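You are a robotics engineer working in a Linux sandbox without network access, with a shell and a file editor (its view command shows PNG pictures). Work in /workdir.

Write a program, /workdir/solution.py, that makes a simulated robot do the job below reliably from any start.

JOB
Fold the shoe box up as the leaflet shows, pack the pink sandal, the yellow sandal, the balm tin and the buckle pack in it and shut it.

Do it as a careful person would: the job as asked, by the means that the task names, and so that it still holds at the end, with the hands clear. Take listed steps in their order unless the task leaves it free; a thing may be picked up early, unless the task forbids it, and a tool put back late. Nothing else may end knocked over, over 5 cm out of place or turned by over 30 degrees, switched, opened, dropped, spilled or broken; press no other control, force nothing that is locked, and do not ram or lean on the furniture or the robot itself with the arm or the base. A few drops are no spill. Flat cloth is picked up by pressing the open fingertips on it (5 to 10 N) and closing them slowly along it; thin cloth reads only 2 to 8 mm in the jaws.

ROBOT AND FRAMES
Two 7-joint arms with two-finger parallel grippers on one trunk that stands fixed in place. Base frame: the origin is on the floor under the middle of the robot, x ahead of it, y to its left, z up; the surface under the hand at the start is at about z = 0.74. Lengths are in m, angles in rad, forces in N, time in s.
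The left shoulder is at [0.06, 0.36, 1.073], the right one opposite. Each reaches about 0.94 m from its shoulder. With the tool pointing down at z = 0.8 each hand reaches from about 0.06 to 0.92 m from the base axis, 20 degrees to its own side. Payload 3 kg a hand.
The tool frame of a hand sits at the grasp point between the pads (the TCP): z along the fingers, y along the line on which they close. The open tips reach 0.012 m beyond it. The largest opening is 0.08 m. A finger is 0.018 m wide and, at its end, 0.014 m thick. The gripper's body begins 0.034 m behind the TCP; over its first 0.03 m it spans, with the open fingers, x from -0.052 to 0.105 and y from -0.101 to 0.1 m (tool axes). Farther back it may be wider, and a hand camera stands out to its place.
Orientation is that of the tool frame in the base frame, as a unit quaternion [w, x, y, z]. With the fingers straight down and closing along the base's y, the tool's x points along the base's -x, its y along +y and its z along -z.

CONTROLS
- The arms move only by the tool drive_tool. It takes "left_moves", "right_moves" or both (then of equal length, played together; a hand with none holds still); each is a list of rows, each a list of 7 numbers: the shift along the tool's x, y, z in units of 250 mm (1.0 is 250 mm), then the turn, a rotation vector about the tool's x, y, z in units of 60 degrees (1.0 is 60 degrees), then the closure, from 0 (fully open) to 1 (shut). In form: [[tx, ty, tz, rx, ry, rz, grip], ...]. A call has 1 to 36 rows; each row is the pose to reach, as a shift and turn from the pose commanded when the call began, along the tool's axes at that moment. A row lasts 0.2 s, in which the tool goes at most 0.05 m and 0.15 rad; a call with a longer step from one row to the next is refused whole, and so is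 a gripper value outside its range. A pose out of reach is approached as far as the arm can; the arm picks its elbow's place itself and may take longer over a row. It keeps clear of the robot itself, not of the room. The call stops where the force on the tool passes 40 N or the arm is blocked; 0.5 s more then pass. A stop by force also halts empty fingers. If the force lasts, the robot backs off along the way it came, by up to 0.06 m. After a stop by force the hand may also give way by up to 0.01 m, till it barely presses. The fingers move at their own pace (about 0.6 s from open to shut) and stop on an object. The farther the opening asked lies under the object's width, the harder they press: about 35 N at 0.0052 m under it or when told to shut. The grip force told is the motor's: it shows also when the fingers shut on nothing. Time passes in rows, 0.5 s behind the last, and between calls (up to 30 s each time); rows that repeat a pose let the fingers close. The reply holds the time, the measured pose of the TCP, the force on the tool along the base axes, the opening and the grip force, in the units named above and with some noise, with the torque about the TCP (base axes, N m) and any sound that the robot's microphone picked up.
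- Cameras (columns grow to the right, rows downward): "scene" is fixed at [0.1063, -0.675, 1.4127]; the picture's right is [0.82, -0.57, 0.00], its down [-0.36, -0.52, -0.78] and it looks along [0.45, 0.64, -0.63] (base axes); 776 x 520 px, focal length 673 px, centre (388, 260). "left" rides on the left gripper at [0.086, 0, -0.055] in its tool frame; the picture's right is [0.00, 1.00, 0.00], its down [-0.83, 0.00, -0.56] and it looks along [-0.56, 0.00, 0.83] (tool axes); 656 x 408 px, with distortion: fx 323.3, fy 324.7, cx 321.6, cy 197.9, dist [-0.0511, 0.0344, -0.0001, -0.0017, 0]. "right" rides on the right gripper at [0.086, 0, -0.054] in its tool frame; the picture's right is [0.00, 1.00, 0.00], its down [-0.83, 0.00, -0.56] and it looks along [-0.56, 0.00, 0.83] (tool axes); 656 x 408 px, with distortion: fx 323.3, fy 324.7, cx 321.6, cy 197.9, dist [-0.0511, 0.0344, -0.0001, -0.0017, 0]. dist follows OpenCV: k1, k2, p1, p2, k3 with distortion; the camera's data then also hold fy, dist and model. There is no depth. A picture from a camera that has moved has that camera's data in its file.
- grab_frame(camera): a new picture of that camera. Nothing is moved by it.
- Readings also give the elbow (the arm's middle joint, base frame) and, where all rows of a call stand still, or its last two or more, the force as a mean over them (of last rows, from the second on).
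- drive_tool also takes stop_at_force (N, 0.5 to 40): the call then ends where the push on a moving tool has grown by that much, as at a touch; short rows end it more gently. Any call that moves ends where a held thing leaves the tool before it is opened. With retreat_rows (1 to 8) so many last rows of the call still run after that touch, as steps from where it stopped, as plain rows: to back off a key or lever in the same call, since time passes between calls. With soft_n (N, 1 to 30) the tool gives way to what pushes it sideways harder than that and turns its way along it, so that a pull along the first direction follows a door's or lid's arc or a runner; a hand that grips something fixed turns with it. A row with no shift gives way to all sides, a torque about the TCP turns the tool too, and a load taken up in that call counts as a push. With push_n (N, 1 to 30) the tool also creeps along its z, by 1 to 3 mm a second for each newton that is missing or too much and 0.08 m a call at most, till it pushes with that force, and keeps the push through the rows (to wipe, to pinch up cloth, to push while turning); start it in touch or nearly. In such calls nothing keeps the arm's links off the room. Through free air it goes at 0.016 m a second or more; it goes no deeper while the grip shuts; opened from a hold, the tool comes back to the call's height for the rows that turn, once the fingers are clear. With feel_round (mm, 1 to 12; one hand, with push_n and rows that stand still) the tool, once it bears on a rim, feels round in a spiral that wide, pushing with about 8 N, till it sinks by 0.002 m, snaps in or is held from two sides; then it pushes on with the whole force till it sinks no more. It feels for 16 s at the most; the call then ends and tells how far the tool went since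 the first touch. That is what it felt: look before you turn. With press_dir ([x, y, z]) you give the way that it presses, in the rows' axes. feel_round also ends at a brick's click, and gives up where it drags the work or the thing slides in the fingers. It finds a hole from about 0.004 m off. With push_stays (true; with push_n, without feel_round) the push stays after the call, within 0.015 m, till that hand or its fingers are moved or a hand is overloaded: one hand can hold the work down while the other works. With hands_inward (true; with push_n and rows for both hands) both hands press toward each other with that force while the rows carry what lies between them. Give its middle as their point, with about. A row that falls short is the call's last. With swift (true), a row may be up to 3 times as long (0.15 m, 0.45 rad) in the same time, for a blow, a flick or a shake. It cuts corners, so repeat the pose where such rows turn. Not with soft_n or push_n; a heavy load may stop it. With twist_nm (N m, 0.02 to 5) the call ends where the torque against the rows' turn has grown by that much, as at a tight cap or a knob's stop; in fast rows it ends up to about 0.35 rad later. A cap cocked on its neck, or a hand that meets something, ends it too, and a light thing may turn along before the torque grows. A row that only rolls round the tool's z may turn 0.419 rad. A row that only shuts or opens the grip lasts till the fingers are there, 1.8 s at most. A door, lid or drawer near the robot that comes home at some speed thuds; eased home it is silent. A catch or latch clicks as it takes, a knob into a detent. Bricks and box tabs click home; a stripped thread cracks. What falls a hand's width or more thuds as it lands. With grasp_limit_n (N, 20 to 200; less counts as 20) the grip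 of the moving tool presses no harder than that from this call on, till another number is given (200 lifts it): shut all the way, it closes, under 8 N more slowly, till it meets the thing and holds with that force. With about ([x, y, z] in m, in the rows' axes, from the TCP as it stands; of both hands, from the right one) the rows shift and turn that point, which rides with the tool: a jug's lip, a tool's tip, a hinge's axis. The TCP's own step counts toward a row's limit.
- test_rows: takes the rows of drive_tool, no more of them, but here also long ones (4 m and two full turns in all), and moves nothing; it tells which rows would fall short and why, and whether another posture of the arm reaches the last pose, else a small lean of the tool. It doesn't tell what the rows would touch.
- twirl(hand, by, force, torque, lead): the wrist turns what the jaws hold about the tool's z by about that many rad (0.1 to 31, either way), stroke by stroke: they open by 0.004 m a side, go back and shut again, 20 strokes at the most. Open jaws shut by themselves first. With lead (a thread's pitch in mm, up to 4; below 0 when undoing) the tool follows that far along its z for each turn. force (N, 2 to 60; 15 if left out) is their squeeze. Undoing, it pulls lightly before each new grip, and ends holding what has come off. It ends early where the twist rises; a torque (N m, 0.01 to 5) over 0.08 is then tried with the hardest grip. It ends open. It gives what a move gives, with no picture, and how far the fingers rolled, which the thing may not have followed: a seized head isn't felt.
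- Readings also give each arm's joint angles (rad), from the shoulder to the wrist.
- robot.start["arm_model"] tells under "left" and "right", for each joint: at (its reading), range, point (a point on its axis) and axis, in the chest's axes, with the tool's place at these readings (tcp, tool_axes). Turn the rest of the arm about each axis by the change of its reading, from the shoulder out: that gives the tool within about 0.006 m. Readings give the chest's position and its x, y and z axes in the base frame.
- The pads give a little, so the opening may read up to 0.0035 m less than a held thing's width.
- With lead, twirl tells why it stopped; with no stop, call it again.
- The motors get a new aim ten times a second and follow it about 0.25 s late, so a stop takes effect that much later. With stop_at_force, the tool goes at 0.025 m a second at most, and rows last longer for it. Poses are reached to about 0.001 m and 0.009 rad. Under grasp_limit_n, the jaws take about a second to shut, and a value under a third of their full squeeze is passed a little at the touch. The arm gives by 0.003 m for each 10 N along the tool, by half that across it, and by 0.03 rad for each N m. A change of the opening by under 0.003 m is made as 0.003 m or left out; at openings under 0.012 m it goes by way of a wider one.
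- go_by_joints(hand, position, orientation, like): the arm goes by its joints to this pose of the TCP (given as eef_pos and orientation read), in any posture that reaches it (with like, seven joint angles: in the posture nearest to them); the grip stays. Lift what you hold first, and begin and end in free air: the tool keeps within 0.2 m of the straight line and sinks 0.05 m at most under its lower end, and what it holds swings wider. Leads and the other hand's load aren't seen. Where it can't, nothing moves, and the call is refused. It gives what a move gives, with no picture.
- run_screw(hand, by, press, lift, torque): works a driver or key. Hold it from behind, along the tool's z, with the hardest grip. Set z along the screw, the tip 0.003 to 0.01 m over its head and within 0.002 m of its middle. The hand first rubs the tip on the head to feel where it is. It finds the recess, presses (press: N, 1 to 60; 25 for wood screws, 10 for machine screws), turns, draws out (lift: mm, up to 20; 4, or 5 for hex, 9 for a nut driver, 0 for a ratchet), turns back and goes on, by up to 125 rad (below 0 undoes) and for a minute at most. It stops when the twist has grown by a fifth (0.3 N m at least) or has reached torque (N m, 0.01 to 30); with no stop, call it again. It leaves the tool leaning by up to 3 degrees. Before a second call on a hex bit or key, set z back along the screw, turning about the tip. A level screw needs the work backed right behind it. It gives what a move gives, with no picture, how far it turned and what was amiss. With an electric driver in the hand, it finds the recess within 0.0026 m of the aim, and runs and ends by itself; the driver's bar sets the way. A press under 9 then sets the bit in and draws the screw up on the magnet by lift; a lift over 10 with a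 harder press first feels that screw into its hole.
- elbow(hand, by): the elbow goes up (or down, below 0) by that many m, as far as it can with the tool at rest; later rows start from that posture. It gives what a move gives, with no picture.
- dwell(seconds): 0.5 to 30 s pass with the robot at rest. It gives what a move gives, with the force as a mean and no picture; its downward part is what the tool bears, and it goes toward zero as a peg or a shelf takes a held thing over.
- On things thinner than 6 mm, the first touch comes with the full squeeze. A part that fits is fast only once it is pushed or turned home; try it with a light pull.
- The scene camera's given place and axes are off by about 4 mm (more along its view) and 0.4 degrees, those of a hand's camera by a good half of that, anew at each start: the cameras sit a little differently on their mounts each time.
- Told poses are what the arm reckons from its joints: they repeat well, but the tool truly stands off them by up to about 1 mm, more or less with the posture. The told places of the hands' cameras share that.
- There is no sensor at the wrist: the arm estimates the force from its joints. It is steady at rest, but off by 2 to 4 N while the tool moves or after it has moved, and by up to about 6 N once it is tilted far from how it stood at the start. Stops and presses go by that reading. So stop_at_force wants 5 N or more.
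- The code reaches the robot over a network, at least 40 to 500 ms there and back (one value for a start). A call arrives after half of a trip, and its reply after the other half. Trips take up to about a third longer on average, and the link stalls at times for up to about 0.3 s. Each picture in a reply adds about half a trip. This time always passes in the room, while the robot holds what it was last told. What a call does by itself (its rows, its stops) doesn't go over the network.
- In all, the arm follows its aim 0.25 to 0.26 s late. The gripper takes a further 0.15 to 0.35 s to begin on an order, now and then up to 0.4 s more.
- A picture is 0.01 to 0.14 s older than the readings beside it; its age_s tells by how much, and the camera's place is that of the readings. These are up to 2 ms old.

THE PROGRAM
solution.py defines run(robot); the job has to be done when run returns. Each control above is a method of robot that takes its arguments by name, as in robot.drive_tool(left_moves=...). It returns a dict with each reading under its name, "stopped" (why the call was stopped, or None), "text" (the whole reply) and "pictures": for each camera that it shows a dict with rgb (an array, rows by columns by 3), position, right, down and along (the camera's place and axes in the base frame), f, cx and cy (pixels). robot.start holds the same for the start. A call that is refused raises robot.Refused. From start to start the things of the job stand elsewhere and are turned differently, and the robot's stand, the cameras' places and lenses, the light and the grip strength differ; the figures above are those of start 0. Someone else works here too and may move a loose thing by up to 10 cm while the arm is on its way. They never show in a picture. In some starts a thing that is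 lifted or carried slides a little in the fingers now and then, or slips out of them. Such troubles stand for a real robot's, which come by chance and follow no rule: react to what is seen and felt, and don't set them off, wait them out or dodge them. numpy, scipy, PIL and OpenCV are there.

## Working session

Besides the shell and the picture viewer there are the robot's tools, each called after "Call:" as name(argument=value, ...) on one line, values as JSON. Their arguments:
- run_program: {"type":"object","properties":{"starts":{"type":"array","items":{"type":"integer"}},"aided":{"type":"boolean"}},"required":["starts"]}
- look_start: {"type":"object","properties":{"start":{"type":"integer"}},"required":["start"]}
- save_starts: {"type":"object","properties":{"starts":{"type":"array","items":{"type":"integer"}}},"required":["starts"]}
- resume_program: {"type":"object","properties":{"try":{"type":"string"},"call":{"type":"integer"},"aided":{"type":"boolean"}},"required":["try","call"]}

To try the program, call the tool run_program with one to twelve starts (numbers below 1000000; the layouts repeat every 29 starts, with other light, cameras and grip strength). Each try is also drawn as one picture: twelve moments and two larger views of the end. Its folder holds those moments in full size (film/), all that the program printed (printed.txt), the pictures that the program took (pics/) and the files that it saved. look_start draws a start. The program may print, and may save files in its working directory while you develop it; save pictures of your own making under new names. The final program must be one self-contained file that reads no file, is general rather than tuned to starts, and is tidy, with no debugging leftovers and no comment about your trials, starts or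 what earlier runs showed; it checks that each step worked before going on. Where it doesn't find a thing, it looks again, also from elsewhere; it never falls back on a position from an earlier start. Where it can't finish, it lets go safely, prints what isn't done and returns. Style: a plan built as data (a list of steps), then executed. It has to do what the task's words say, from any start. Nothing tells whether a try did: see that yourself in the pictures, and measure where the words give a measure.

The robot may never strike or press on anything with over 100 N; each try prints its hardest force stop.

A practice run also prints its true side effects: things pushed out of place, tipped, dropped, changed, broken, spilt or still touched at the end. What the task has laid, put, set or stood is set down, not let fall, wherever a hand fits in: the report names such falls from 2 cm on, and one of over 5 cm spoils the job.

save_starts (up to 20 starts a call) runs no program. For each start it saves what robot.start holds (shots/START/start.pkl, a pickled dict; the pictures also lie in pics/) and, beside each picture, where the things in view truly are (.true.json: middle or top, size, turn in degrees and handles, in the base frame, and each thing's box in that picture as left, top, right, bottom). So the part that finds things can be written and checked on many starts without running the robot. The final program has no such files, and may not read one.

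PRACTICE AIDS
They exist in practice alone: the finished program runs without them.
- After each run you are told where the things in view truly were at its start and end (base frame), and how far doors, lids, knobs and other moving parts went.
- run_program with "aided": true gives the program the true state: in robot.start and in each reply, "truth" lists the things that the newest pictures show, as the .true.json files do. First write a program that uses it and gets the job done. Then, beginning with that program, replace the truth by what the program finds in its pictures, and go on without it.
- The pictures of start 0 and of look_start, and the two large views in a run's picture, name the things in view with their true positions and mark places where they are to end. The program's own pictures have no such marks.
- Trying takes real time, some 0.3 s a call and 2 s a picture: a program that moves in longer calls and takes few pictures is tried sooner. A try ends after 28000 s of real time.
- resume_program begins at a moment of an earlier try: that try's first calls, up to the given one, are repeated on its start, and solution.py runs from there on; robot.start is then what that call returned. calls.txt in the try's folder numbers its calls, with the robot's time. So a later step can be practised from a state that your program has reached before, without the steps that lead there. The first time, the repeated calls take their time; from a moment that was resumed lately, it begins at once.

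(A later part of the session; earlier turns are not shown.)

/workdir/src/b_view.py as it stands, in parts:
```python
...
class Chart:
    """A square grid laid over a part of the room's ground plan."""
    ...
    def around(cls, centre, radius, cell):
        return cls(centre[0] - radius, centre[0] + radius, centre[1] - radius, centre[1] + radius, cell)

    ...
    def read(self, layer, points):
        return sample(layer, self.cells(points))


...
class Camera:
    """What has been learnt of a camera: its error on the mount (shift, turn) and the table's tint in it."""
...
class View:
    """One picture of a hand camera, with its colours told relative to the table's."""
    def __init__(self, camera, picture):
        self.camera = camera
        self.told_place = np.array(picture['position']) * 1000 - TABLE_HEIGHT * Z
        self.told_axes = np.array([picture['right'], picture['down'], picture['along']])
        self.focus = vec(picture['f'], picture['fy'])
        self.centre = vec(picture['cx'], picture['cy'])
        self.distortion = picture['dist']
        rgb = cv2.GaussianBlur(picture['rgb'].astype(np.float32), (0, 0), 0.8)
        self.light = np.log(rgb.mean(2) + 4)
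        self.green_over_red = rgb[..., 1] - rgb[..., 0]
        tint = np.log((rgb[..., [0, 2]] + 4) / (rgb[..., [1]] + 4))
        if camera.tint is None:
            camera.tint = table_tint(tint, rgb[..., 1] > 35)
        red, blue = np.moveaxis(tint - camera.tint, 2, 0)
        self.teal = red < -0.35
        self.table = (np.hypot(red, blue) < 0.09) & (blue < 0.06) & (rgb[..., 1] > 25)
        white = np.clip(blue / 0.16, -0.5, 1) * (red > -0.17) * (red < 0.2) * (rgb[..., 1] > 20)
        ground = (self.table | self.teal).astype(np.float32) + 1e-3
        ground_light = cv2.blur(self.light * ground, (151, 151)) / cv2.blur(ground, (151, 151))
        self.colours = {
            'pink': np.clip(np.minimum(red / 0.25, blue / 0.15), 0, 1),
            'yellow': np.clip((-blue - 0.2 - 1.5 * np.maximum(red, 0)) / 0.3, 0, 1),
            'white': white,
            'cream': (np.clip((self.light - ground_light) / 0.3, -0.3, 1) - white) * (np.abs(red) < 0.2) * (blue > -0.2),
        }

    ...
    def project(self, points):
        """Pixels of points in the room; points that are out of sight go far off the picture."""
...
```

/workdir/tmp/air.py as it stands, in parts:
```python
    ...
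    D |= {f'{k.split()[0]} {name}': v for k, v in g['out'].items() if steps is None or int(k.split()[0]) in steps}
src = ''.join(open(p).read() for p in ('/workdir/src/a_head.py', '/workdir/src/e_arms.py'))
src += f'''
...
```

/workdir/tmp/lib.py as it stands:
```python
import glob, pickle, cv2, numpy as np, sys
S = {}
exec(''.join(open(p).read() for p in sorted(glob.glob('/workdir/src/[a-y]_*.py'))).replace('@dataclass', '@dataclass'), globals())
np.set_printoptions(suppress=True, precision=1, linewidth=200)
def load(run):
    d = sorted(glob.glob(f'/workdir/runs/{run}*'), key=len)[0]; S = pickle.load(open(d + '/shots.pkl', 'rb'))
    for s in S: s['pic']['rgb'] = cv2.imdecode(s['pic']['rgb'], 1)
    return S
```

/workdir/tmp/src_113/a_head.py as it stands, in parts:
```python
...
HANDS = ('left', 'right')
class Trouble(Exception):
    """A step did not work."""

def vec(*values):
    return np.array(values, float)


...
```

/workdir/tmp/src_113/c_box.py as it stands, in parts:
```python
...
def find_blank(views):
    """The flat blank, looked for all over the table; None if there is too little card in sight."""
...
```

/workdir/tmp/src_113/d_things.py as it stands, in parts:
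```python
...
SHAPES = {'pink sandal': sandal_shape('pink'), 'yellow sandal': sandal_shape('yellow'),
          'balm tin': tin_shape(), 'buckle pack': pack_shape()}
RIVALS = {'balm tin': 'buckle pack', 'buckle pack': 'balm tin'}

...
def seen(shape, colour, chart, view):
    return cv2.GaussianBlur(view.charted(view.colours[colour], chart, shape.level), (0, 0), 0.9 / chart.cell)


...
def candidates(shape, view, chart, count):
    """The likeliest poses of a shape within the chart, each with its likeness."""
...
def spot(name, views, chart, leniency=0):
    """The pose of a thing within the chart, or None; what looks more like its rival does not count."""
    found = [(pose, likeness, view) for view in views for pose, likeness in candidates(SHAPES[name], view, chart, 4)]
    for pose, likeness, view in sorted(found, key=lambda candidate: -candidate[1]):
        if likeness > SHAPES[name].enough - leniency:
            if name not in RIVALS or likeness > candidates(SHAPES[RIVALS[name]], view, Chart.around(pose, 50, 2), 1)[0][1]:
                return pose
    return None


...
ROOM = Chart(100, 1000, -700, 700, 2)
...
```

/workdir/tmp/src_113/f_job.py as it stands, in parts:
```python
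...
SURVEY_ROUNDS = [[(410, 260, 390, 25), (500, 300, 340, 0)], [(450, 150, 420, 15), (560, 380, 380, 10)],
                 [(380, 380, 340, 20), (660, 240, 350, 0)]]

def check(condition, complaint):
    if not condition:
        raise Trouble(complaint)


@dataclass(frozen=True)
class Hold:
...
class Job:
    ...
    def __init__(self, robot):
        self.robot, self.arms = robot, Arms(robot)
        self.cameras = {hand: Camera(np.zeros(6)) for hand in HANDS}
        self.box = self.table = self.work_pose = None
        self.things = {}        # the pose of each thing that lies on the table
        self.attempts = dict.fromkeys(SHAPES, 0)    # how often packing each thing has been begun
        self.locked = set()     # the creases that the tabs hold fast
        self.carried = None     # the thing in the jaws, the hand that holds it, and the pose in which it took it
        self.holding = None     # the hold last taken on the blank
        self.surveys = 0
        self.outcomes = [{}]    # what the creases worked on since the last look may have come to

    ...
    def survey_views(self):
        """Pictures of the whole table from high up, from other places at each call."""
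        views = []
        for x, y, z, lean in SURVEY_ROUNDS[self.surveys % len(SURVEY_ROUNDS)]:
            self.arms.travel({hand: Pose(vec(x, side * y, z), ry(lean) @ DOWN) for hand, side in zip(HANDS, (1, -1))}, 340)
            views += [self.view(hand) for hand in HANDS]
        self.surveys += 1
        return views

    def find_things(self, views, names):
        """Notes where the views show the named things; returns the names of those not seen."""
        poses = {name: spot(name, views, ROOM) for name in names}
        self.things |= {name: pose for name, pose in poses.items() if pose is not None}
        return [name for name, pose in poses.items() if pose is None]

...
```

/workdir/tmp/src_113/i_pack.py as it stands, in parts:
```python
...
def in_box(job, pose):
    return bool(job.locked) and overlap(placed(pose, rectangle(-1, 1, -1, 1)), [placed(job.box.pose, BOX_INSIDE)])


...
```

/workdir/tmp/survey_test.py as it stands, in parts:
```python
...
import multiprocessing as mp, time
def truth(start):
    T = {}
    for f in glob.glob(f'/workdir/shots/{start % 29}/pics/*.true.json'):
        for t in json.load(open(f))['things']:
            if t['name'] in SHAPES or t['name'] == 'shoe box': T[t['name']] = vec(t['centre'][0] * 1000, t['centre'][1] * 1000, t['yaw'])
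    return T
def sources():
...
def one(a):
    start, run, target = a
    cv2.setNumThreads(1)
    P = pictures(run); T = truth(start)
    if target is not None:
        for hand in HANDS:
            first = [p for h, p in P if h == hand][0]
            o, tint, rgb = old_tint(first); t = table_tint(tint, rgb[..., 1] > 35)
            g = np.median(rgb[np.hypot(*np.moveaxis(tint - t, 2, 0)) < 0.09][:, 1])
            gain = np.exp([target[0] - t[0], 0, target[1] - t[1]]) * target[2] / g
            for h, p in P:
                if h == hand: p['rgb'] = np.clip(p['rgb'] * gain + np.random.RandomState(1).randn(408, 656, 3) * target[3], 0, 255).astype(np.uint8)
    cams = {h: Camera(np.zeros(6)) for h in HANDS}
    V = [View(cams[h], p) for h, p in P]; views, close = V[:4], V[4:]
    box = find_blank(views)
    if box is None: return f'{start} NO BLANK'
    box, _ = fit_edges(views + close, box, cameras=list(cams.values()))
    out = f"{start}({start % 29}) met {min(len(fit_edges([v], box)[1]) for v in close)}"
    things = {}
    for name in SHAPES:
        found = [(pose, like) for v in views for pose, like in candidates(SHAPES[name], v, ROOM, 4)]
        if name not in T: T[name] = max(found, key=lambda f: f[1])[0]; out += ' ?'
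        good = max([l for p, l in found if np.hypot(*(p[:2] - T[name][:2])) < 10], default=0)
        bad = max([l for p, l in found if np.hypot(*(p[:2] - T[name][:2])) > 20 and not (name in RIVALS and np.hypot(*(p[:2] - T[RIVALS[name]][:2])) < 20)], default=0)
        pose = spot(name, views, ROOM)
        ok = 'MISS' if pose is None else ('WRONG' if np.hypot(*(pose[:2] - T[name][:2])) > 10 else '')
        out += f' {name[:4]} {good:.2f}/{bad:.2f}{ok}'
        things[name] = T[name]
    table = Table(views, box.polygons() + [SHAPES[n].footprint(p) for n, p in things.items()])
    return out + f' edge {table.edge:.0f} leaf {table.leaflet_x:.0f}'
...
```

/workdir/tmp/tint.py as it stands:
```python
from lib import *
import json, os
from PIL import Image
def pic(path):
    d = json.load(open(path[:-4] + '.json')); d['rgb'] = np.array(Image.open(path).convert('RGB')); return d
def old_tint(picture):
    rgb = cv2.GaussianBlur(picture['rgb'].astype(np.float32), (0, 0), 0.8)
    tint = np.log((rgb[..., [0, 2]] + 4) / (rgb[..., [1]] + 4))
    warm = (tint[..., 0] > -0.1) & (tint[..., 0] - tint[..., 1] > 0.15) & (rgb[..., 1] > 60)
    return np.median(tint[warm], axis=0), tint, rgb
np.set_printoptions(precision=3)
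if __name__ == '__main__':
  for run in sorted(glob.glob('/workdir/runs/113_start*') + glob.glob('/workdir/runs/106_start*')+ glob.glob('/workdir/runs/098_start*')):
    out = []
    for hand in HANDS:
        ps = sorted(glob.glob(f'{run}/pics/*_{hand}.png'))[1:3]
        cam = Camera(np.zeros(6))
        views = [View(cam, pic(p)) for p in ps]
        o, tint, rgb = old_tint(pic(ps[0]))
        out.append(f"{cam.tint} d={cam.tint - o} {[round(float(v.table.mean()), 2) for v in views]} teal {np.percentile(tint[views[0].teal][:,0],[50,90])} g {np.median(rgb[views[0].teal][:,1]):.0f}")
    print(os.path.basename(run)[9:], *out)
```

```bash
cd /workdir/tmp && cat > expo.py <<'E'
from tint import *
from collections import defaultdict
G = defaultdict(list)
for d in glob.glob('/workdir/shots/*') + glob.glob('/workdir/runs/113_start*') + glob.glob('/workdir/runs/106_start*')+ glob.glob('/workdir/runs/098_start*'):
    n = int(d.split('/')[-1].split('start')[-1])
    for hand in HANDS:
        im = np.array(Image.open(f'{d}/pics/000_{hand}.png').convert('RGB'))[..., 1]
        G[n % 29, hand].append((n, np.percentile(im, 70), np.percentile(im, 95)))
R = []
for (lay, hand), L in sorted(G.items()):
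    m = np.mean([l[1] for l in L]); R += [(l[1] / m, l[0], hand) for l in L]
    if hand == 'left': print(lay, [(l[0], int(l[1]), int(l[2])) for l in L])
R.sort(); print(len(R), R[:4], R[-6:], np.std([r[0] for r in R]))
E
python3 expo.py
```

```text
0 [(1073, 113, 194), (1015, 93, 159), (0, 127, 202), (1044, 122, 210)]
1 [(1016, 126, 215), (1074, 110, 182), (1045, 102, 179), (1, 105, 180)]
2 [(1046, 107, 196), (2, 127, 198), (1075, 113, 163), (1017, 90, 130)]
3 [(3, 117, 209), (1076, 113, 197), (1047, 111, 187), (1018, 93, 152), (119, 116, 177)]
4 [(1019, 102, 148), (1048, 143, 200), (1077, 112, 174), (4, 123, 185), (120, 105, 168)]
5 [(1078, 102, 159), (5, 128, 222), (1020, 110, 163), (1049, 101, 160), (121, 91, 133)]
6 [(1050, 94, 167), (6, 143, 226), (1021, 111, 178), (1079, 124, 201), (122, 120, 205)]
7 [(1022, 96, 118), (7, 130, 194), (1051, 148, 180), (123, 128, 164)]
8 [(8, 119, 199), (1052, 117, 204), (1023, 100, 178), (124, 114, 205)]
9 [(1024, 131, 220), (9, 130, 221), (1053, 114, 207), (125, 105, 177)]
10 [(1025, 124, 163), (1054, 89, 148), (10, 107, 169), (126, 120, 175)]
11 [(11, 118, 196), (1055, 118, 193), (1026, 118, 184), (127, 98, 167)]
12 [(1056, 129, 221), (1027, 92, 163), (12, 110, 186), (128, 112, 196)]
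13 [(1057, 103, 155), (1028, 116, 157), (13, 142, 195), (129, 117, 151), (100, 137, 186)]
14 [(1029, 112, 174), (1000, 149, 190), (1058, 104, 182), (14, 107, 140), (130, 115, 211), (101, 117, 149)]
15 [(1030, 127, 201), (1059, 110, 190), (1001, 111, 185), (15, 106, 174), (131, 120, 186), (102, 114, 181)]
16 [(1002, 116, 184), (1031, 93, 165), (1060, 101, 189), (16, 107, 187), (132, 130, 237), (103, 99, 178)]
17 [(17, 104, 183), (1061, 97, 172), (1032, 121, 199), (1003, 123, 203), (133, 116, 198), (104, 107, 156)]
18 [(1033, 106, 184), (1062, 96, 170), (1004, 113, 187), (18, 94, 167), (134, 106, 187), (105, 105, 149)]
19 [(1063, 127, 166), (1005, 143, 179), (19, 119, 158), (1034, 131, 173), (135, 129, 162), (106, 108, 140)]
20 [(1064, 133, 218), (1006, 103, 185), (1035, 104, 177), (20, 107, 186), (136, 93, 167), (107, 91, 160)]
21 [(21, 101, 170), (1065, 102, 191), (1007, 120, 190), (1036, 101, 160), (137, 105, 171), (108, 121, 191)]
22 [(1008, 118, 150), (1037, 121, 175), (22, 104, 151), (1066, 106, 162), (138, 125, 161), (109, 122, 161)]
23 [(1009, 107, 174), (23, 107, 163), (1067, 103, 174), (1038, 116, 180), (139, 94, 156), (110, 99, 165)]
24 [(1039, 104, 182), (1068, 143, 168), (24, 122, 208), (1010, 106, 184), (140, 150, 195), (111, 131, 220)]
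25 [(1040, 100, 164), (25, 101, 169), (1069, 115, 187), (1011, 127, 203), (141, 130, 213)]
26 [(1070, 89, 147), (26, 113, 169), (1012, 113, 187), (1041, 111, 181), (142, 95, 157)]
27 [(27, 121, 185), (1071, 115, 159), (1013, 129, 191), (1042, 113, 171)]
28 [(1072, 93, 156), (1043, 88, 158), (28, 109, 177), (1014, 108, 155)]
290 [(np.float64(0.7570469798657717), 1032, 'right'), (np.float64(0.7649402390438247), 1022, 'left'), (np.float64(0.7803030303030303), 1017, 'right'), (np.float64(0.790909090909091), 1010, 'right')] [(np.float64(1.2231404958677685), 1025, 'right'), (np.float64(1.2365853658536585), 1005, 'right'), (np.float64(1.2610966057441253), 1064, 'right'), (np.float64(1.2646592709984152), 1064, 'left'), (np.float64(1.2698863636363638), 1000, 'left'), (np.float64(1.3325740318906605), 132, 'right')] 0.10471733719367518
```

```bash
cd /workdir/tmp && python3 - <<'E'
s=open('survey_test.py').read()
s=s.replace("""            gain = np.exp(""","""            if target[2] < 5:
                p70 = lambda d: np.percentile(np.array(Image.open(f'{d}/pics/000_{hand}.png').convert('RGB'))[..., 1], 70)
                g = p70(run) / np.mean([p70(d) for d in glob.glob('/workdir/shots/*') if int(d.split('/')[-1]) % 29 == start % 29])
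            gain = np.exp(""")
open('survey_test.py','w').write(s)
p='../src/b_view.py'; s=open(p).read()
s=s.replace("""        self.green_over_red = rgb[..., 1] - rgb[..., 0]
""","")
s=s.replace("""        red, blue = np.moveaxis(tint - camera.tint, 2, 0)
""","""        self.green_over_red = rgb[..., 1] - rgb[..., 0] * 1.09 / np.exp(camera.tint[0])
        red, blue = np.moveaxis(tint - camera.tint, 2, 0)
""")
open(p,'w').write(s)
E
echo; OMP_NUM_THREADS=1 python3 survey_test.py "(0.1,-0.21,1.33,1)" "list(range(100,131))+[141,142]"; OMP_NUM_THREADS=1 python3 survey_test.py "(-0.13,-0.03,62,3)" "[120,123,111,127]"
```

```text
100(13) met 364 pink 0.93/0.59 yell 0.86/0.50 balm 0.81/0.38 buck 0.90/0.50 edge 450 leaf 884
101(14) met 386 pink 0.87/0.56 yell 0.91/0.63 balm 0.65/0.39 buck 0.93/0.43 edge 350 leaf 772
102(15) met 364 pink 0.92/0.55 yell 0.91/0.75 balm 0.82/0.33 buck 0.89/0.52 edge 248 leaf 682
103(16) met 372 pink 0.92/0.67 yell 0.88/0.66 balm 0.70/0.36 buck 0.91/0.48 edge 298 leaf 740
104(17) met 374 pink 0.92/0.58 yell 0.92/0.79 balm 0.80/0.38 buck 0.92/0.41 edge 248 leaf 650
105(18) met 361 pink 0.92/0.58 yell 0.92/0.64 balm 0.85/0.37 buck 0.89/0.51 edge 300 leaf 676
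106(19) met 353 pink 0.90/0.52 yell 0.89/0.59 balm 0.57/0.32MISS buck 0.92/0.52 edge 450 leaf 840
107(20) met 270 pink 0.91/0.74 yell 0.91/0.77 balm 0.75/0.38 buck 0.92/0.00 edge 300 leaf 694
108(21) met 346 pink 0.91/0.65 yell 0.90/0.66 balm 0.82/0.40 buck 0.90/0.52 edge 200 leaf 558
109(22) met 358 pink 0.91/0.61 yell 0.93/0.68 balm 0.74/0.43 buck 0.92/0.42 edge 448 leaf 890
110(23) met 347 pink 0.88/0.47 yell 0.88/0.59 balm 0.83/0.41 buck 0.89/0.55 edge 350 leaf 802
111(24) met 371 pink 0.91/0.53 yell 0.87/0.72 balm 0.72/0.38 buck 0.89/0.00 edge 248 leaf 658
114(27) met 365 pink 0.89/0.57 yell 0.90/0.67 balm 0.88/0.38 buck 0.91/0.37 edge 448 leaf 838
115(28) met 367 pink 0.91/0.52 yell 0.89/0.72 balm 0.85/0.35 buck 0.91/0.49 edge 298 leaf 762
116(0) met 377 pink 0.93/0.59 yell 0.85/0.63 balm 0.83/0.37 buck 0.92/0.47 edge 248 leaf 628
117(1) met 351 pink 0.91/0.67 yell 0.91/0.66 balm 0.81/0.37 buck 0.89/0.37 edge 300 leaf 758
118(2) met 341 pink 0.93/0.66 yell 0.85/0.65 balm 0.88/0.43 buck 0.89/0.58 edge 348 leaf 810
119(3) met 379 pink 0.91/0.56 yell 0.86/0.62 balm 0.78/0.37 buck 0.91/0.51 edge 300 leaf 744
120(4) met 376 pink 0.87/0.47 yell 0.86/0.62 balm 0.63/0.37MISS buck 0.91/0.00 edge 448 leaf 900
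121(5) met 377 pink 0.91/0.64 yell 0.90/0.78 balm 0.81/0.37 buck 0.91/0.50 edge 248 leaf 656
122(6) met 361 pink 0.90/0.50 yell 0.90/0.65 balm 0.80/0.37 buck 0.92/0.44 edge 350 leaf 718
123(7) met 375 pink 0.91/0.70 yell 0.77/0.62 balm 0.81/0.42 buck 0.94/0.40 edge 446 leaf 858
124(8) met 385 pink 0.85/0.48 ? yell 0.91/0.72 balm 0.91/0.45 buck 0.84/0.46 edge 248 leaf 696
125(9) met 347 pink 0.91/0.62 yell 0.86/0.70 balm 0.80/0.32 buck 0.94/0.51 edge 248 leaf 688
126(10) met 384 pink 0.83/0.44 yell 0.91/0.63 balm 0.85/0.39 buck 0.91/0.47 edge 398 leaf 824
127(11) met 369 pink 0.91/0.63 yell 0.91/0.72 balm 0.84/0.47 buck 0.89/0.51 edge 248 leaf 652
128(12) met 354 pink 0.92/0.56 yell 0.87/0.73 balm 0.91/0.38 buck 0.92/0.45 edge 248 leaf 680
129(13) met 386 pink 0.93/0.58 yell 0.85/0.52 balm 0.78/0.33 buck 0.93/0.49 edge 450 leaf 808
130(14) met 382 pink 0.88/0.57 yell 0.90/0.63 balm 0.64/0.37 buck 0.93/0.52 edge 350 leaf 770
141(25) met 368 pink 0.92/0.56 yell 0.86/0.65 balm 0.76/0.40 buck 0.92/0.00 edge 298 leaf 712
142(26) met 366 pink 0.87/0.67 yell 0.88/0.57 balm 0.62/0.43 buck 0.91/0.00 edge 348 leaf 786
120(4) met 340 pink 0.86/0.48 yell 0.85/0.63 balm 0.77/0.36 buck 0.90/0.46 edge 448 leaf 896
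123(7) met 345 pink 0.90/0.63 yell 0.75/0.63 balm 0.78/0.39 buck 0.91/0.12 edge 448 leaf 858
111(24) met 354 pink 0.90/0.52 yell 0.86/0.70 balm 0.75/0.40 buck 0.85/0.45 edge 248 leaf 658
127(11) met 355 pink 0.90/0.64 yell 0.90/0.71 balm 0.81/0.45 buck 0.83/0.36 edge 248 leaf 652
```

```bash
cd /workdir && cat src/i_pack.py && grep -n "find_things\|survey_views\|spot(" src/*.py
```

```text
# ---------------------------------------------------------------------------------------------------- moving the things

GRIP_HEIGHT = 20.0
FINGERS = [rectangle(-11, 11, 17, 60), rectangle(-11, 11, -60, -17)]
BOX_INSIDE = rectangle(-104, 104, -79, 72)
WALLS = [rectangle(-108, 108, 72, 83), rectangle(-108, -104, -80, 80), rectangle(104, 108, -80, 80)]
PARKING_Y = 190     # from here on to the left, the raised lid is well away
# For packing, a sandal is held so that its toe comes to the front, and the pack by its narrow side.
PACKING_TWISTS = {'pink sandal': [180], 'yellow sandal': [180], 'balm tin': range(0, 360, 15), 'buckle pack': [0, 180]}


def hand_for(pose):
    """The left hand, which does the packing, takes all that it reaches with ease."""
    at_ease = pose[1] > -170 and np.linalg.norm(pose[:2] - SHOULDER['left']) < REACH
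    return 'left' if at_ease or pose[1] > 0 else 'right'


def in_box(job, pose):
    return bool(job.locked) and overlap(placed(pose, rectangle(-1, 1, -1, 1)), [placed(job.box.pose, BOX_INSIDE)])


def grip_pose(x, y, yaw, gap):
    return Pose(vec(x, y, GRIP_HEIGHT), rz(yaw) @ DOWN, gap)


def footprints_beside(job, name):
    return [SHAPES[other].footprint(pose) for other, pose in job.things.items() if other != name]


def headroom(job):
    """A chart of how far the hand's body would be from the leaflet and from a raised lid."""
    lid = ROOM.paint([polygon for polygon in job.box.polygons() if polygon[:, 2].max() > 58])
    return np.minimum(job.table.room, ROOM.distance(lid) - ROOM.distance(~lid))


def room_for_hand(job, room, name, hand, x, y, yaw):
    """The least room that the hand has round it when it grips at (x, y) with this yaw; below zero if it can't."""
    if abs(wrap(yaw - WRIST_MIDDLE[hand])) > 125:
        return -100
    obstacles = footprints_beside(job, name) + [placed(job.box.pose, wall) for wall in WALLS if job.locked]
    crowded = any(overlap(placed((x, y, yaw), finger), obstacles) for finger in FINGERS)
    return ROOM.read(room, placed((x, y, yaw), HAND_OUTLINE)).min().clip(max=30) - 35 * crowded


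def grip_merit(job, room, name, hand, twist):
    """How good it is to take a thing with the hand turned back from it by this twist; in the box the jaws close along u."""
    x, y, yaw = job.things[name]
    if in_box(job, (x, y, yaw)):
        return -abs(wrap(yaw - twist - job.box.pose[2] + 90))
    return (room_for_hand(job, room, name, hand, x, y, yaw - twist) + 20 * (twist in PACKING_TWISTS[name])
            - 0.05 * abs(wrap(yaw - twist - WRIST_MIDDLE[hand] / 2)))


def make_way(job, hand, pose):
    """Takes the other hand aside if it is near the place that this hand is going to."""
    other, = set(HANDS) - {hand}
    if np.linalg.norm(job.arms.aim[other].place[:2] - pose[:2]) < 400:
        job.arms.travel({other: Pose(vec(500, 1.25 * SHOULDER[other][1], 300), DOWN)}, 300)


def locate(job, name):
    """Looks at a thing from close above; if it is not where it was, looks all over the table.  Returns the hand for it."""
    for search in (False, True, True):
        if search and job.find_things(job.survey_views(), [name]):
            continue
        pose = job.things[name]
        hand = hand_for(pose)
        make_way(job, hand, pose)
        job.arms.raise_elbow(hand)
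        over = Pose(vec(min(pose[0], job.table.leaflet_x - 20), pose[1], 200), DOWN)
        job.arms.travel({hand: within_reach(hand, over)}, job.safe_height())
        pose = spot(name, [job.view(hand)], Chart.around(pose, 190, 2), leniency=0.15 * in_box(job, pose))
        if pose is not None:
            job.things[name] = pose
            return hand
    raise Trouble(f'the {name} is not found')


def pick(job, name, hand):
    """Takes hold of a thing that has just been located; returns the twist: its yaw less the hand's."""
    shape, arms, room = SHAPES[name], job.arms, headroom(job)
    spacing = {'balm tin': 15, 'buckle pack': 90}.get(name, 180)
    for _ in range(4):
        x, y, yaw = job.things[name]
        twist = max(range(0, 360, spacing), key=lambda twist: grip_merit(job, room, name, hand, twist))
        arms.travel({hand: grip_pose(x, y, yaw - twist, WIDE).at_height(120)})
        pose = spot(name, [job.view(hand)], Chart.around((x, y), 190, 2), leniency=0.1 + 0.1 * in_box(job, (x, y, yaw)))
        check(pose is not None, f'the {name} is no longer under the hand')
        job.things[name] = pose = vec(*pose[:2], yaw + wrap(pose[2] - yaw, 2 * spacing) * (spacing > 15))
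        if np.hypot(*(pose[:2] - (x, y))) < 12 and abs(pose[2] - yaw) < 15:
            break
    width = shape.size[twist % 180 == 0]
    opening = min(WIDE, width + (7 if in_box(job, pose) else 20))
    grip = grip_pose(*placed(pose, (0, -2 if spacing == 180 else 0)), pose[2] - twist, opening)
    arms.drive({hand: [grip.shifted(z=60), grip.shifted(z=45 if job.locked else 35)]}, step=20)
    arms.attempt({hand: [grip]}, step=4, stop_at_force=8)
    check(arms.aim[hand].place[2] < GRIP_HEIGHT + 3, f'a finger has met something beside the {name}')
    check(width - 20 < arms.jaws(hand, 0, grasp_limit_n=shape.squeeze) < width + 4, f'the {name} is not in the jaws')
    job.carried = name, hand, arms.aim[hand]
    return twist


def set_down(job, name, hand, goal):
    """Carries the thing level to over the goal, lowers it till it stands and lets go."""
    arms = job.arms

    def carry(path, **options):
        failure = arms.attempt({hand: path}, **options)
        if 'left the tool' in (failure or '') or arms.measured(hand).gap < 12:
            job.carried = None
            raise Trouble(f'the {name} has slipped out of the jaws')
        return failure

    failure = carry(job.carrying_way(goal), step=25)
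    check(not failure, failure)
    carry([arms.aim[hand].at_height(goal.place[2] - 1.5)], step=4, stop_at_force=7)
    check(arms.aim[hand].place[2] < goal.place[2] + 12, f'the {name} has met something on its way down')
    job.carried = None
    arms.jaws(hand, max(arms.measured(hand).gap, SHAPES[name].size[1]) + 5.5)
    arms.drive({hand: [arms.aim[hand].at_height(110)]}, grasp_limit_n=FULL_GRIP)
    arms.settle([hand])


def swept_zone(job):
    """The parts of the table that the box and the hands pass over in sliding and folding."""
    outline = cv2.convexHull(np.float32(np.vstack([panel.outline for panel in PANELS.values()]) * 1.04))[:, 0]
    way = slide_path(job.box.pose, job.work_pose)
    return work_zone(job.work_pose) + [placed(pose, polygon) for pose in way for polygon in (outline, rectangle(-40, 40, -395, 255))]


def meeting_place(job, twist):
    """A pose on the blank, beside its floor, where the right hand can leave a thing for the left."""
    places = placed(job.box.pose, [(u, v) for u in (-70, 0) for v in (-135, 135)])
    return vec(*min(places, key=lambda place: np.linalg.norm(place - (500, 0))), twist or 90)


def parking_place(job, name, twist):
    """The nearest pose of a thing that is out of the way and leaves room for the left hand, now and when it comes back."""
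    shape, pose, room = SHAPES[name], job.things[name], headroom(job)
    for_fingers = [placed(job.things[other], finger) for other in job.things.keys() - {name} if 'sandal' in other for finger in FINGERS]
    free = np.minimum.reduce([job.table.inland - 22, ROOM.distance(ROOM.paint(swept_zone(job) + for_fingers)) - 15,
                              ROOM.distance(ROOM.paint(footprints_beside(job, name))) - 20])
    rim = np.vstack([np.linspace(a, b, 5) for a, b in zip(shape.footprint(ORIGIN), np.roll(shape.footprint(ORIGIN), 1, 0))])
    places = [(x, y) for x in range(260, 830, 10) for y in range(PARKING_Y + 10, 560, 10)
              if 260 < np.linalg.norm((x, y) - SHOULDER['left']) < REACH - 20 and ROOM.read(free, vec((x, y))) > 8
              and (x < job.table.leaflet_x - 20 or ROOM.read(room, vec((x, y))) > 125)]
    goals = sorted((vec(*place, yaw + twist) for place in places for yaw in range(-135, 46, 15)),
                   key=lambda goal: np.hypot(*(goal - pose)[:2]) + 0.3 * abs(wrap(goal[2] - pose[2])))
    spares = [ROOM.read(free, placed(goal, rim)).min() for goal in goals]

    def can_grip(goal, twist):
        return room_for_hand(job, room, name, 'left', *goal[:2], goal[2] - twist) > 10

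    for wanted in (24, 12, 0, -8):
        for goal, spare in zip(goals, spares):
            if spare > wanted and can_grip(goal, twist) and any(can_grip(goal, later) for later in PACKING_TWISTS[name]):
                return goal
    raise Trouble(f'there is no free place for the {name}')


def set_aside(job, name, hand, twist):
    """The right hand passes the thing in its jaws on to the left; the left hand parks it."""
    goal = parking_place(job, name, twist) if hand == 'left' else meeting_place(job, twist)
    make_way(job, hand, goal)
    set_down(job, name, hand, grip_pose(*goal[:2], goal[2] - twist, 0))
    job.things[name] = goal


def is_parked(job, name):
    return job.things[name][1] > PARKING_Y - 30 and not overlap(SHAPES[name].footprint(job.things[name]), swept_zone(job))


def clear_the_way(job):
    """Gathers the things in front of the blank, out of the way of the folding; none then has to pass over the raised lid."""
    for name in SHAPES:
        if not is_parked(job, name):
            hand = locate(job, name)
            for _ in range(3):
                if not is_parked(job, name):
                    set_aside(job, name, hand, pick(job, name, hand))
                    hand = locate(job, name)
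            check(is_parked(job, name), f'the {name} is still in the way')


def take_for_packing(job, name):
    """Picks a thing up as it has to be held for packing; if the hand can't get at it so, lays it better first."""
    for _ in range(3):
        check(locate(job, name) == 'left', f"the {name} is out of the left hand's reach")
        twist = pick(job, name, 'left')
        if twist in PACKING_TWISTS[name]:
            return
        set_aside(job, name, 'left', twist)
    raise Trouble(f'the {name} cannot be taken the right way round')


def lies_at(job, name, u, v):
    """Looks into the box: does the thing lie along it at (u, v)?  The demands get looser from attempt to attempt."""
    job.travel(right=job.lookout('right'))
    job.travel(left=Pose(vec(-25, 0, job.safe_height()), DOWN))
    pose = spot(name, [job.view('left')], Chart.around(job.box.pose, 190, 2), leniency=0.2)
    if pose is None or not in_box(job, pose):
        return False
    job.things[name] = pose
    askew = wrap(pose[2] - job.box.pose[2] - 90, 180) * (SHAPES[name].turns > 1)
    errors = np.abs([*(seen_from(job.box.pose, pose[:2]) - (u, v)), askew])
    return all(errors < vec(9, 6, 8) + 4 * job.attempts[name])


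def pack(job, name, u, v):
    """Puts a thing in the box at (u, v), from the table or from wherever a slip has left it."""
    job.attempts[name] += 1
    if job.attempts[name] == 1 or not lies_at(job, name, u, v):
        job.look_from_lookout('left')
        take_for_packing(job, name)
        set_down(job, name, 'left', Pose(vec(u, v, GRIP_HEIGHT + 2 * HALF_CARD), ACROSS['left'], 0).within(job.box.pose))
        check(lies_at(job, name, u, v), f'the {name} is not seen at its place in the box')
    PEEK(job, 'left', 'over ' + name, ())
    del job.things[name]


def part_sandals(job):
    """Opens the jaws between the sandals to make room for the small things; in two goes, as the box may slide along."""
    between = Pose(vec(0, -5, TIP + 6), ACROSS['left'], 0)
    for width in (40, 52):
        job.look_from_lookout('left')
        job.travel(left=between.at_height(100))
        job.go('left', [between.shifted(z=20), between], step=20)
        for _ in range(3):
            gaps = np.arange(job.arms.measured('left').gap + 4, width, 4)
            if not job.attempt('left', [between.opened(gap) for gap in (*gaps, *[width] * 4)]):
                break
        check(job.arms.measured('left').gap > width - 3, 'the sandals do not give way')
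        job.go('left', [between.opened(25)] * 3 + [between.opened(25).at_height(110)])
        PEEK(job, 'left', 'parted', ())
src/d_things.py:110:def spot(name, views, chart, leniency=0):
src/f_job.py:100:    def survey_views(self):
src/f_job.py:109:    def find_things(self, views, names):
src/f_job.py:111:        poses = {name: spot(name, views, ROOM) for name in names}
src/f_job.py:190:    views = job.survey_views()
src/f_job.py:197:    missing = [name for name in job.find_things(views, SHAPES) if name not in job.things]
src/i_pack.py:66:        if search and job.find_things(job.survey_views(), [name]):
src/i_pack.py:74:        pose = spot(name, [job.view(hand)], Chart.around(pose, 190, 2), leniency=0.15 * in_box(job, pose))
src/i_pack.py:89:        pose = spot(name, [job.view(hand)], Chart.around((x, y), 190, 2), leniency=0.1 + 0.1 * in_box(job, (x, y, yaw)))
src/i_pack.py:202:    pose = spot(name, [job.view('left')], Chart.around(job.box.pose, 190, 2), leniency=0.2)
```

```bash
cd /workdir/tmp && cat > cross.py <<'E'
from survey_test import *
def one(a):
    start, run, factor = a
    cv2.setNumThreads(1); T = truth(start)
    ps = [p for p in sorted(glob.glob(f'{run}/pics/*.png')) if not os.path.basename(p).startswith('000')]
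    cams = {h: Camera(np.zeros(6)) for h in HANDS}; out = []
    p70 = lambda d, hand: np.percentile(np.array(Image.open(f'{d}/pics/000_{hand}.png').convert('RGB'))[..., 1], 70)
    gain = {h: factor * np.mean([p70(d, h) for d in glob.glob('/workdir/shots/*') if int(d.split('/')[-1]) % 29 == start % 29]) / p70(run, h) for h in HANDS}
    for p in ps[:4]:
        h = p.split('_')[-1][:-4]; P = pic(p); P['rgb'] = np.clip(P['rgb'] * gain[h], 0, 255).astype(np.uint8)
        v = View(cams[h], P)
        for name in RIVALS:
            if name not in T: continue
            px = v.project(vec(*T[name][:2], 21)[None])[0]
            if not (30 < px[0] < 626 and 30 < px[1] < 280): continue
            l = [candidates(SHAPES[n], v, Chart.around(T[name], 50, 2), 1)[0][1] for n in ('balm tin', 'buckle pack')]
            out.append((name == 'balm tin', *l))
    return out
if __name__ == '__main__':
    for factor in (0.75, 1.0, 1.33, 1.5):
        with mp.Pool(2) as pool: R = np.array(sum(pool.map(one, [(s, r, factor) for s, r in sources().items() if s < 131]), []))
        for k, n in ((1, 'tin'), (0, 'pack')):
            r = R[R[:, 0] == k]
            print(factor, n, len(r), 'as tin', np.percentile(r[:, 1], [0, 10, 50, 90, 100]), 'as pack', np.percentile(r[:, 2], [0, 10, 50, 90, 100]), 'tin-pack', np.percentile(r[:, 1] - r[:, 2], [0, 10, 50, 90, 100]))
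E
OMP_NUM_THREADS=1 python3 cross.py
```

```text
0.75 tin 31 as tin [0.648 0.752 0.809 0.88  0.911] as pack [0.488 0.532 0.601 0.639 0.654] tin-pack [0.05  0.133 0.213 0.307 0.42 ]
0.75 pack 34 as tin [0.51  0.529 0.557 0.597 0.605] as pack [0.793 0.82  0.882 0.92  0.935] tin-pack [-0.397 -0.359 -0.32  -0.275 -0.238]
1.0 tin 31 as tin [0.648 0.751 0.808 0.884 0.912] as pack [0.484 0.537 0.601 0.64  0.655] tin-pack [0.064 0.135 0.199 0.298 0.42 ]
1.0 pack 34 as tin [0.521 0.529 0.557 0.595 0.609] as pack [0.793 0.825 0.884 0.918 0.937] tin-pack [-0.398 -0.369 -0.321 -0.279 -0.241]
1.33 tin 31 as tin [0.493 0.57  0.8   0.885 0.912] as pack [0.497 0.543 0.61  0.661 0.706] tin-pack [-0.213 -0.062  0.187  0.321  0.344]
1.33 pack 34 as tin [0.259 0.466 0.539 0.595 0.604] as pack [0.814 0.876 0.906 0.926 0.938] tin-pack [-0.664 -0.43  -0.363 -0.304 -0.269]
1.5 tin 31 as tin [0.269 0.442 0.753 0.841 0.91 ] as pack [0.478 0.523 0.621 0.702 0.737] tin-pack [-0.372 -0.237  0.126  0.279  0.329]
1.5 pack 34 as tin [0.108 0.35  0.52  0.581 0.605] as pack [0.734 0.867 0.905 0.936 0.946] tin-pack [-0.805 -0.547 -0.392 -0.303 -0.284]
```

```bash
cd /workdir/tmp && cat > cross2.py <<'E'
from survey_test import *
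def one(a):
    start, run = a
    cv2.setNumThreads(1)
    ps = [p for p in sorted(glob.glob(f'{run}/pics/*_left.png'), key=lambda p: int(os.path.basename(p).split('_')[0])) if not os.path.basename(p).startswith('000')]
    if len(ps) < 30: return []
    cam = Camera(np.zeros(6)); View(cam, pic(ps[0])); out = []
    for p in ps[-16:]:
        P = pic(p)
        if abs(P['along'][0] - 0.56) > 0.15: continue
        v = View(cam, P); c = v.told_place[:2] + (86, 0)
        for name in RIVALS:
            pose, like = max(candidates(SHAPES[name], v, Chart.around(c, 190, 2), 4), key=lambda c: c[1])
            if like > SHAPES[name].enough - 0.2:
                r = candidates(SHAPES[RIVALS[name]], v, Chart.around(pose, 50, 2), 1)[0][1]
                out.append((start, os.path.basename(p), name, round(like, 2), round(r, 2), like > r, like / SHAPES[name].enough > r / SHAPES[RIVALS[name]].enough, like / SHAPES[name].enough - r / SHAPES[RIVALS[name]].enough))
    return out
if __name__ == '__main__':
    with mp.Pool(2) as pool: R = sum(pool.map(one, [(s, r) for s, r in sources().items() if os.path.basename(r)[:3] in ('098', '106', '113')]), [])
    print(len(R), [r for r in R if r[5] != r[6]])
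    for name in RIVALS:
        print(name, np.histogram([r[7] for r in R if r[2] == name], np.arange(-0.6, 0.71, 0.1))[0])
E
time OMP_NUM_THREADS=1 python3 cross2.py
```

```text
343 [(105, '506_left.png', 'balm tin', np.float32(0.41), np.float32(0.42), np.False_, np.True_, np.float32(0.10681254)), (105, '519_left.png', 'balm tin', np.float32(0.4), np.float32(0.41), np.False_, np.True_, np.float32(0.10907316)), (124, '599_left.png', 'balm tin', np.float32(0.38), np.float32(0.42), np.False_, np.True_, np.float32(0.05689311)), (125, '591_left.png', 'balm tin', np.float32(0.47), np.float32(0.49), np.False_, np.True_, np.float32(0.10952872)), (125, '641_left.png', 'balm tin', np.float32(0.4), np.float32(0.46), np.False_, np.True_, np.float32(0.02685529)), (128, '615_left.png', 'balm tin', np.float32(0.47), np.float32(0.48), np.False_, np.True_, np.float32(0.12491959)), (139, '620_left.png', 'balm tin', np.float32(0.45), np.float32(0.47), np.False_, np.True_, np.float32(0.09617168))]
balm tin [ 3  6  2  9  8  3  3  7  4  3  6 22 25]
buckle pack [10  3  0  0  0  0 18 26 13 10 13 11  6]
real	0m34.460s
user	1m1.133s
sys	0m0.698s
```

```bash
cd /workdir && python3 - <<'E'
def sub(p, old, new):
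    s=open(p).read(); assert s.count(old)==1, (p, old); open(p,'w').write(s.replace(old,new))
sub('src/f_job.py','''def check(condition, complaint):
    if not condition:
        raise Trouble(complaint)


''','')
sub('src/a_head.py','''def vec(*values):''','''def check(condition, complaint):
    if not condition:
        raise Trouble(complaint)


def vec(*values):''')
sub('src/f_job.py','''        self.cameras = {hand: Camera(np.zeros(6)) for hand in HANDS}
        self.box = self.table = self.work_pose = None
''','''        self.cameras = self.box = self.table = self.work_pose = None
''')
sub('src/f_job.py','''        views = []
        for x, y, z, lean in SURVEY_ROUNDS[self.surveys % len(SURVEY_ROUNDS)]:
''','''        views, places = [], SURVEY_ROUNDS[self.surveys % len(SURVEY_ROUNDS)]
        self.surveys += 1
        for x, y, z, lean in places:
''')
sub('src/f_job.py','''        self.surveys += 1
        return views
''','''        return views
''')
sub('src/f_job.py','''        """Notes where the views show the named things; returns the names of those not seen."""
        poses = {name: spot(name, views, ROOM) for name in names}
''','''        """Notes where the views show the named things, more readily after many surveys; returns the names of those not seen."""
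        poses = {name: spot(name, views, ROOM, leniency=0.1 * (self.surveys > len(SURVEY_ROUNDS))) for name in names}
''')
sub('src/f_job.py','''    views = job.survey_views()
    job.box = find_blank(views)
''','''    job.cameras = {hand: Camera(np.zeros(6)) for hand in HANDS}
    views = job.survey_views()
    job.box = find_blank(views)
''')
sub('src/i_pack.py','leniency=0.15 * in_box(job, pose))','leniency=0.15 if in_box(job, pose) else 0.1 * search)')
sub('src/d_things.py','''    found = [(pose, likeness, view) for view in views for pose, likeness in candidates(SHAPES[name], view, chart, 4)]
    for pose, likeness, view in sorted(found, key=lambda candidate: -candidate[1]):
        if likeness > SHAPES[name].enough - leniency:
            if name not in RIVALS or likeness > candidates(SHAPES[RIVALS[name]], view, Chart.around(pose, 50, 2), 1)[0][1]:
                return pose
''','''    shape, rival = SHAPES[name], RIVALS.get(name)
    found = [(pose, likeness, view) for view in views for pose, likeness in candidates(shape, view, chart, 4)]
    for pose, likeness, view in sorted(found, key=lambda candidate: -candidate[1]):
        if likeness > shape.enough - leniency:
            if not rival or likeness / shape.enough > candidates(rival, view, Chart.around(pose, 50, 2), 1)[0][1] / rival.enough:
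                return pose
''')
sub('src/d_things.py',"RIVALS = {'balm tin': 'buckle pack', 'buckle pack': 'balm tin'}","RIVALS = {'balm tin': SHAPES['buckle pack'], 'buckle pack': SHAPES['balm tin']}")
E
grep -n "check\b" src/e_arms.py | head -3; grep -n "green_over_red" src/*.py; sed -n 44,90p src/b_view.py; awk 'length > 132' src/[a-j]*.py | head
```

```text
src/b_view.py:72:        self.green_over_red = rgb[..., 1] - rgb[..., 0] * 1.09 / np.exp(camera.tint[0])
src/c_box.py:172:    colour, teal = sample(view.green_over_red, lines), sample(view.teal, lines)
    mount: np.ndarray
    tint: np.ndarray = None


def table_tint(tint, lit):
    """The tint of what borders on the blank, the only wide patch of teal in a picture."""
    teal = tint[..., 0] < -0.3
    blank = cv2.morphologyEx((teal & lit).astype(np.uint8), cv2.MORPH_OPEN, np.ones((45, 45), np.uint8))
    border = (cv2.dilate(blank, np.ones((81, 81), np.uint8)) > 0) & lit & ~teal
    check(border.any(), 'the blank is not in sight')
    return np.median(tint[border], axis=0)


class View:
    """One picture of a hand camera, with its colours told relative to the table's."""

    def __init__(self, camera, picture):
        self.camera = camera
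        self.told_place = np.array(picture['position']) * 1000 - TABLE_HEIGHT * Z
        self.told_axes = np.array([picture['right'], picture['down'], picture['along']])
        self.focus = vec(picture['f'], picture['fy'])
        self.centre = vec(picture['cx'], picture['cy'])
        self.distortion = picture['dist']
        rgb = cv2.GaussianBlur(picture['rgb'].astype(np.float32), (0, 0), 0.8)
        self.light = np.log(rgb.mean(2) + 4)
        tint = np.log((rgb[..., [0, 2]] + 4) / (rgb[..., [1]] + 4))
        if camera.tint is None:
            camera.tint = table_tint(tint, rgb[..., 1] > 35)
        self.green_over_red = rgb[..., 1] - rgb[..., 0] * 1.09 / np.exp(camera.tint[0])
        red, blue = np.moveaxis(tint - camera.tint, 2, 0)
        self.teal = red < -0.35
        self.table = (np.hypot(red, blue) < 0.09) & (blue < 0.06) & (rgb[..., 1] > 25)
        white = np.clip(blue / 0.16, -0.5, 1) * (red > -0.17) * (red < 0.2) * (rgb[..., 1] > 20)
        ground = (self.table | self.teal).astype(np.float32) + 1e-3
        ground_light = cv2.blur(self.light * ground, (151, 151)) / cv2.blur(ground, (151, 151))
        self.colours = {
            'pink': np.clip(np.minimum(red / 0.25, blue / 0.15), 0, 1),
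            'yellow': np.clip((-blue - 0.2 - 1.5 * np.maximum(red, 0)) / 0.3, 0, 1),
            'white': white,
            'cream': (np.clip((self.light - ground_light) / 0.3, -0.3, 1) - white) * (np.abs(red) < 0.2) * (blue > -0.2),
        }

    def frame(self):
        shift, turn = np.split(self.camera.mount, 2)
        return self.told_place + shift @ self.told_axes, turn_about(turn, 1) @ self.told_axes

    def project(self, points):
    return Pose.with_point(vec(0, LID_GAP / 2 + FINGER, TIP), lid_point(wall, slope - wall, distance, HALF_CARD), rx(50) @ DOWN, LID_GAP)
    return work_zone(job.work_pose) + [placed(pose, polygon) for pose in way for polygon in (outline, rectangle(-40, 40, -395, 255))]
    for_fingers = [placed(job.things[other], finger) for other in job.things.keys() - {name} if 'sandal' in other for finger in FINGERS]
```

```bash
cd /workdir && sed -i 's/SHAPES\[RIVALS\[name\]\]/RIVALS[name]/g; s/T\[RIVALS\[name\]\]/T[RV[name]]/g' tmp/survey_test.py tmp/cross2.py && sed -i "s/^def truth/RV = {'balm tin': 'buckle pack', 'buckle pack': 'balm tin'}\ndef truth/" tmp/survey_test.py && (cd tmp && OMP_NUM_THREADS=1 python3 survey_test.py "(0.1,-0.21,1.33,1)" "[106,120,130,142]"; OMP_NUM_THREADS=1 python3 survey_test.py None "[135,137,114,115,116,117]") && ./build.py final && python3 tmp/unused.py && wc solution.py && cp solution.py tmp/final_114.py && rm -rf tmp/src_114 && cp -r src tmp/src_114
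```

```text
106(19) met 353 pink 0.90/0.52 yell 0.89/0.59 balm 0.57/0.32MISS buck 0.92/0.52 edge 450 leaf 840
120(4) met 376 pink 0.87/0.47 yell 0.86/0.62 balm 0.63/0.37 buck 0.91/0.00 edge 448 leaf 900
130(14) met 382 pink 0.88/0.57 yell 0.90/0.63 balm 0.64/0.37 buck 0.93/0.52 edge 350 leaf 770
142(26) met 366 pink 0.87/0.67 yell 0.88/0.57 balm 0.62/0.43 buck 0.91/0.00 edge 348 leaf 786
135(19) met 351 pink 0.91/0.53 yell 0.85/0.61 balm 0.85/0.38 buck 0.92/0.57 edge 450 leaf 838
137(21) met 351 pink 0.91/0.65 yell 0.90/0.66 balm 0.82/0.36 buck 0.94/0.54 edge 200 leaf 558
114(27) met 356 pink 0.89/0.57 yell 0.89/0.68 balm 0.88/0.39 buck 0.89/0.45 edge 448 leaf 838
115(28) met 356 pink 0.91/0.52 yell 0.88/0.72 balm 0.85/0.36 buck 0.87/0.55 edge 298 leaf 762
116(0) met 375 pink 0.93/0.59 yell 0.84/0.64 balm 0.82/0.37 buck 0.93/0.50 edge 248 leaf 628
117(1) met 345 pink 0.91/0.66 yell 0.91/0.66 balm 0.82/0.36 buck 0.90/0.57 edge 298 leaf 758
unused def run
1873 lines; longest 137
 1872 11186 89995 solution.py
```

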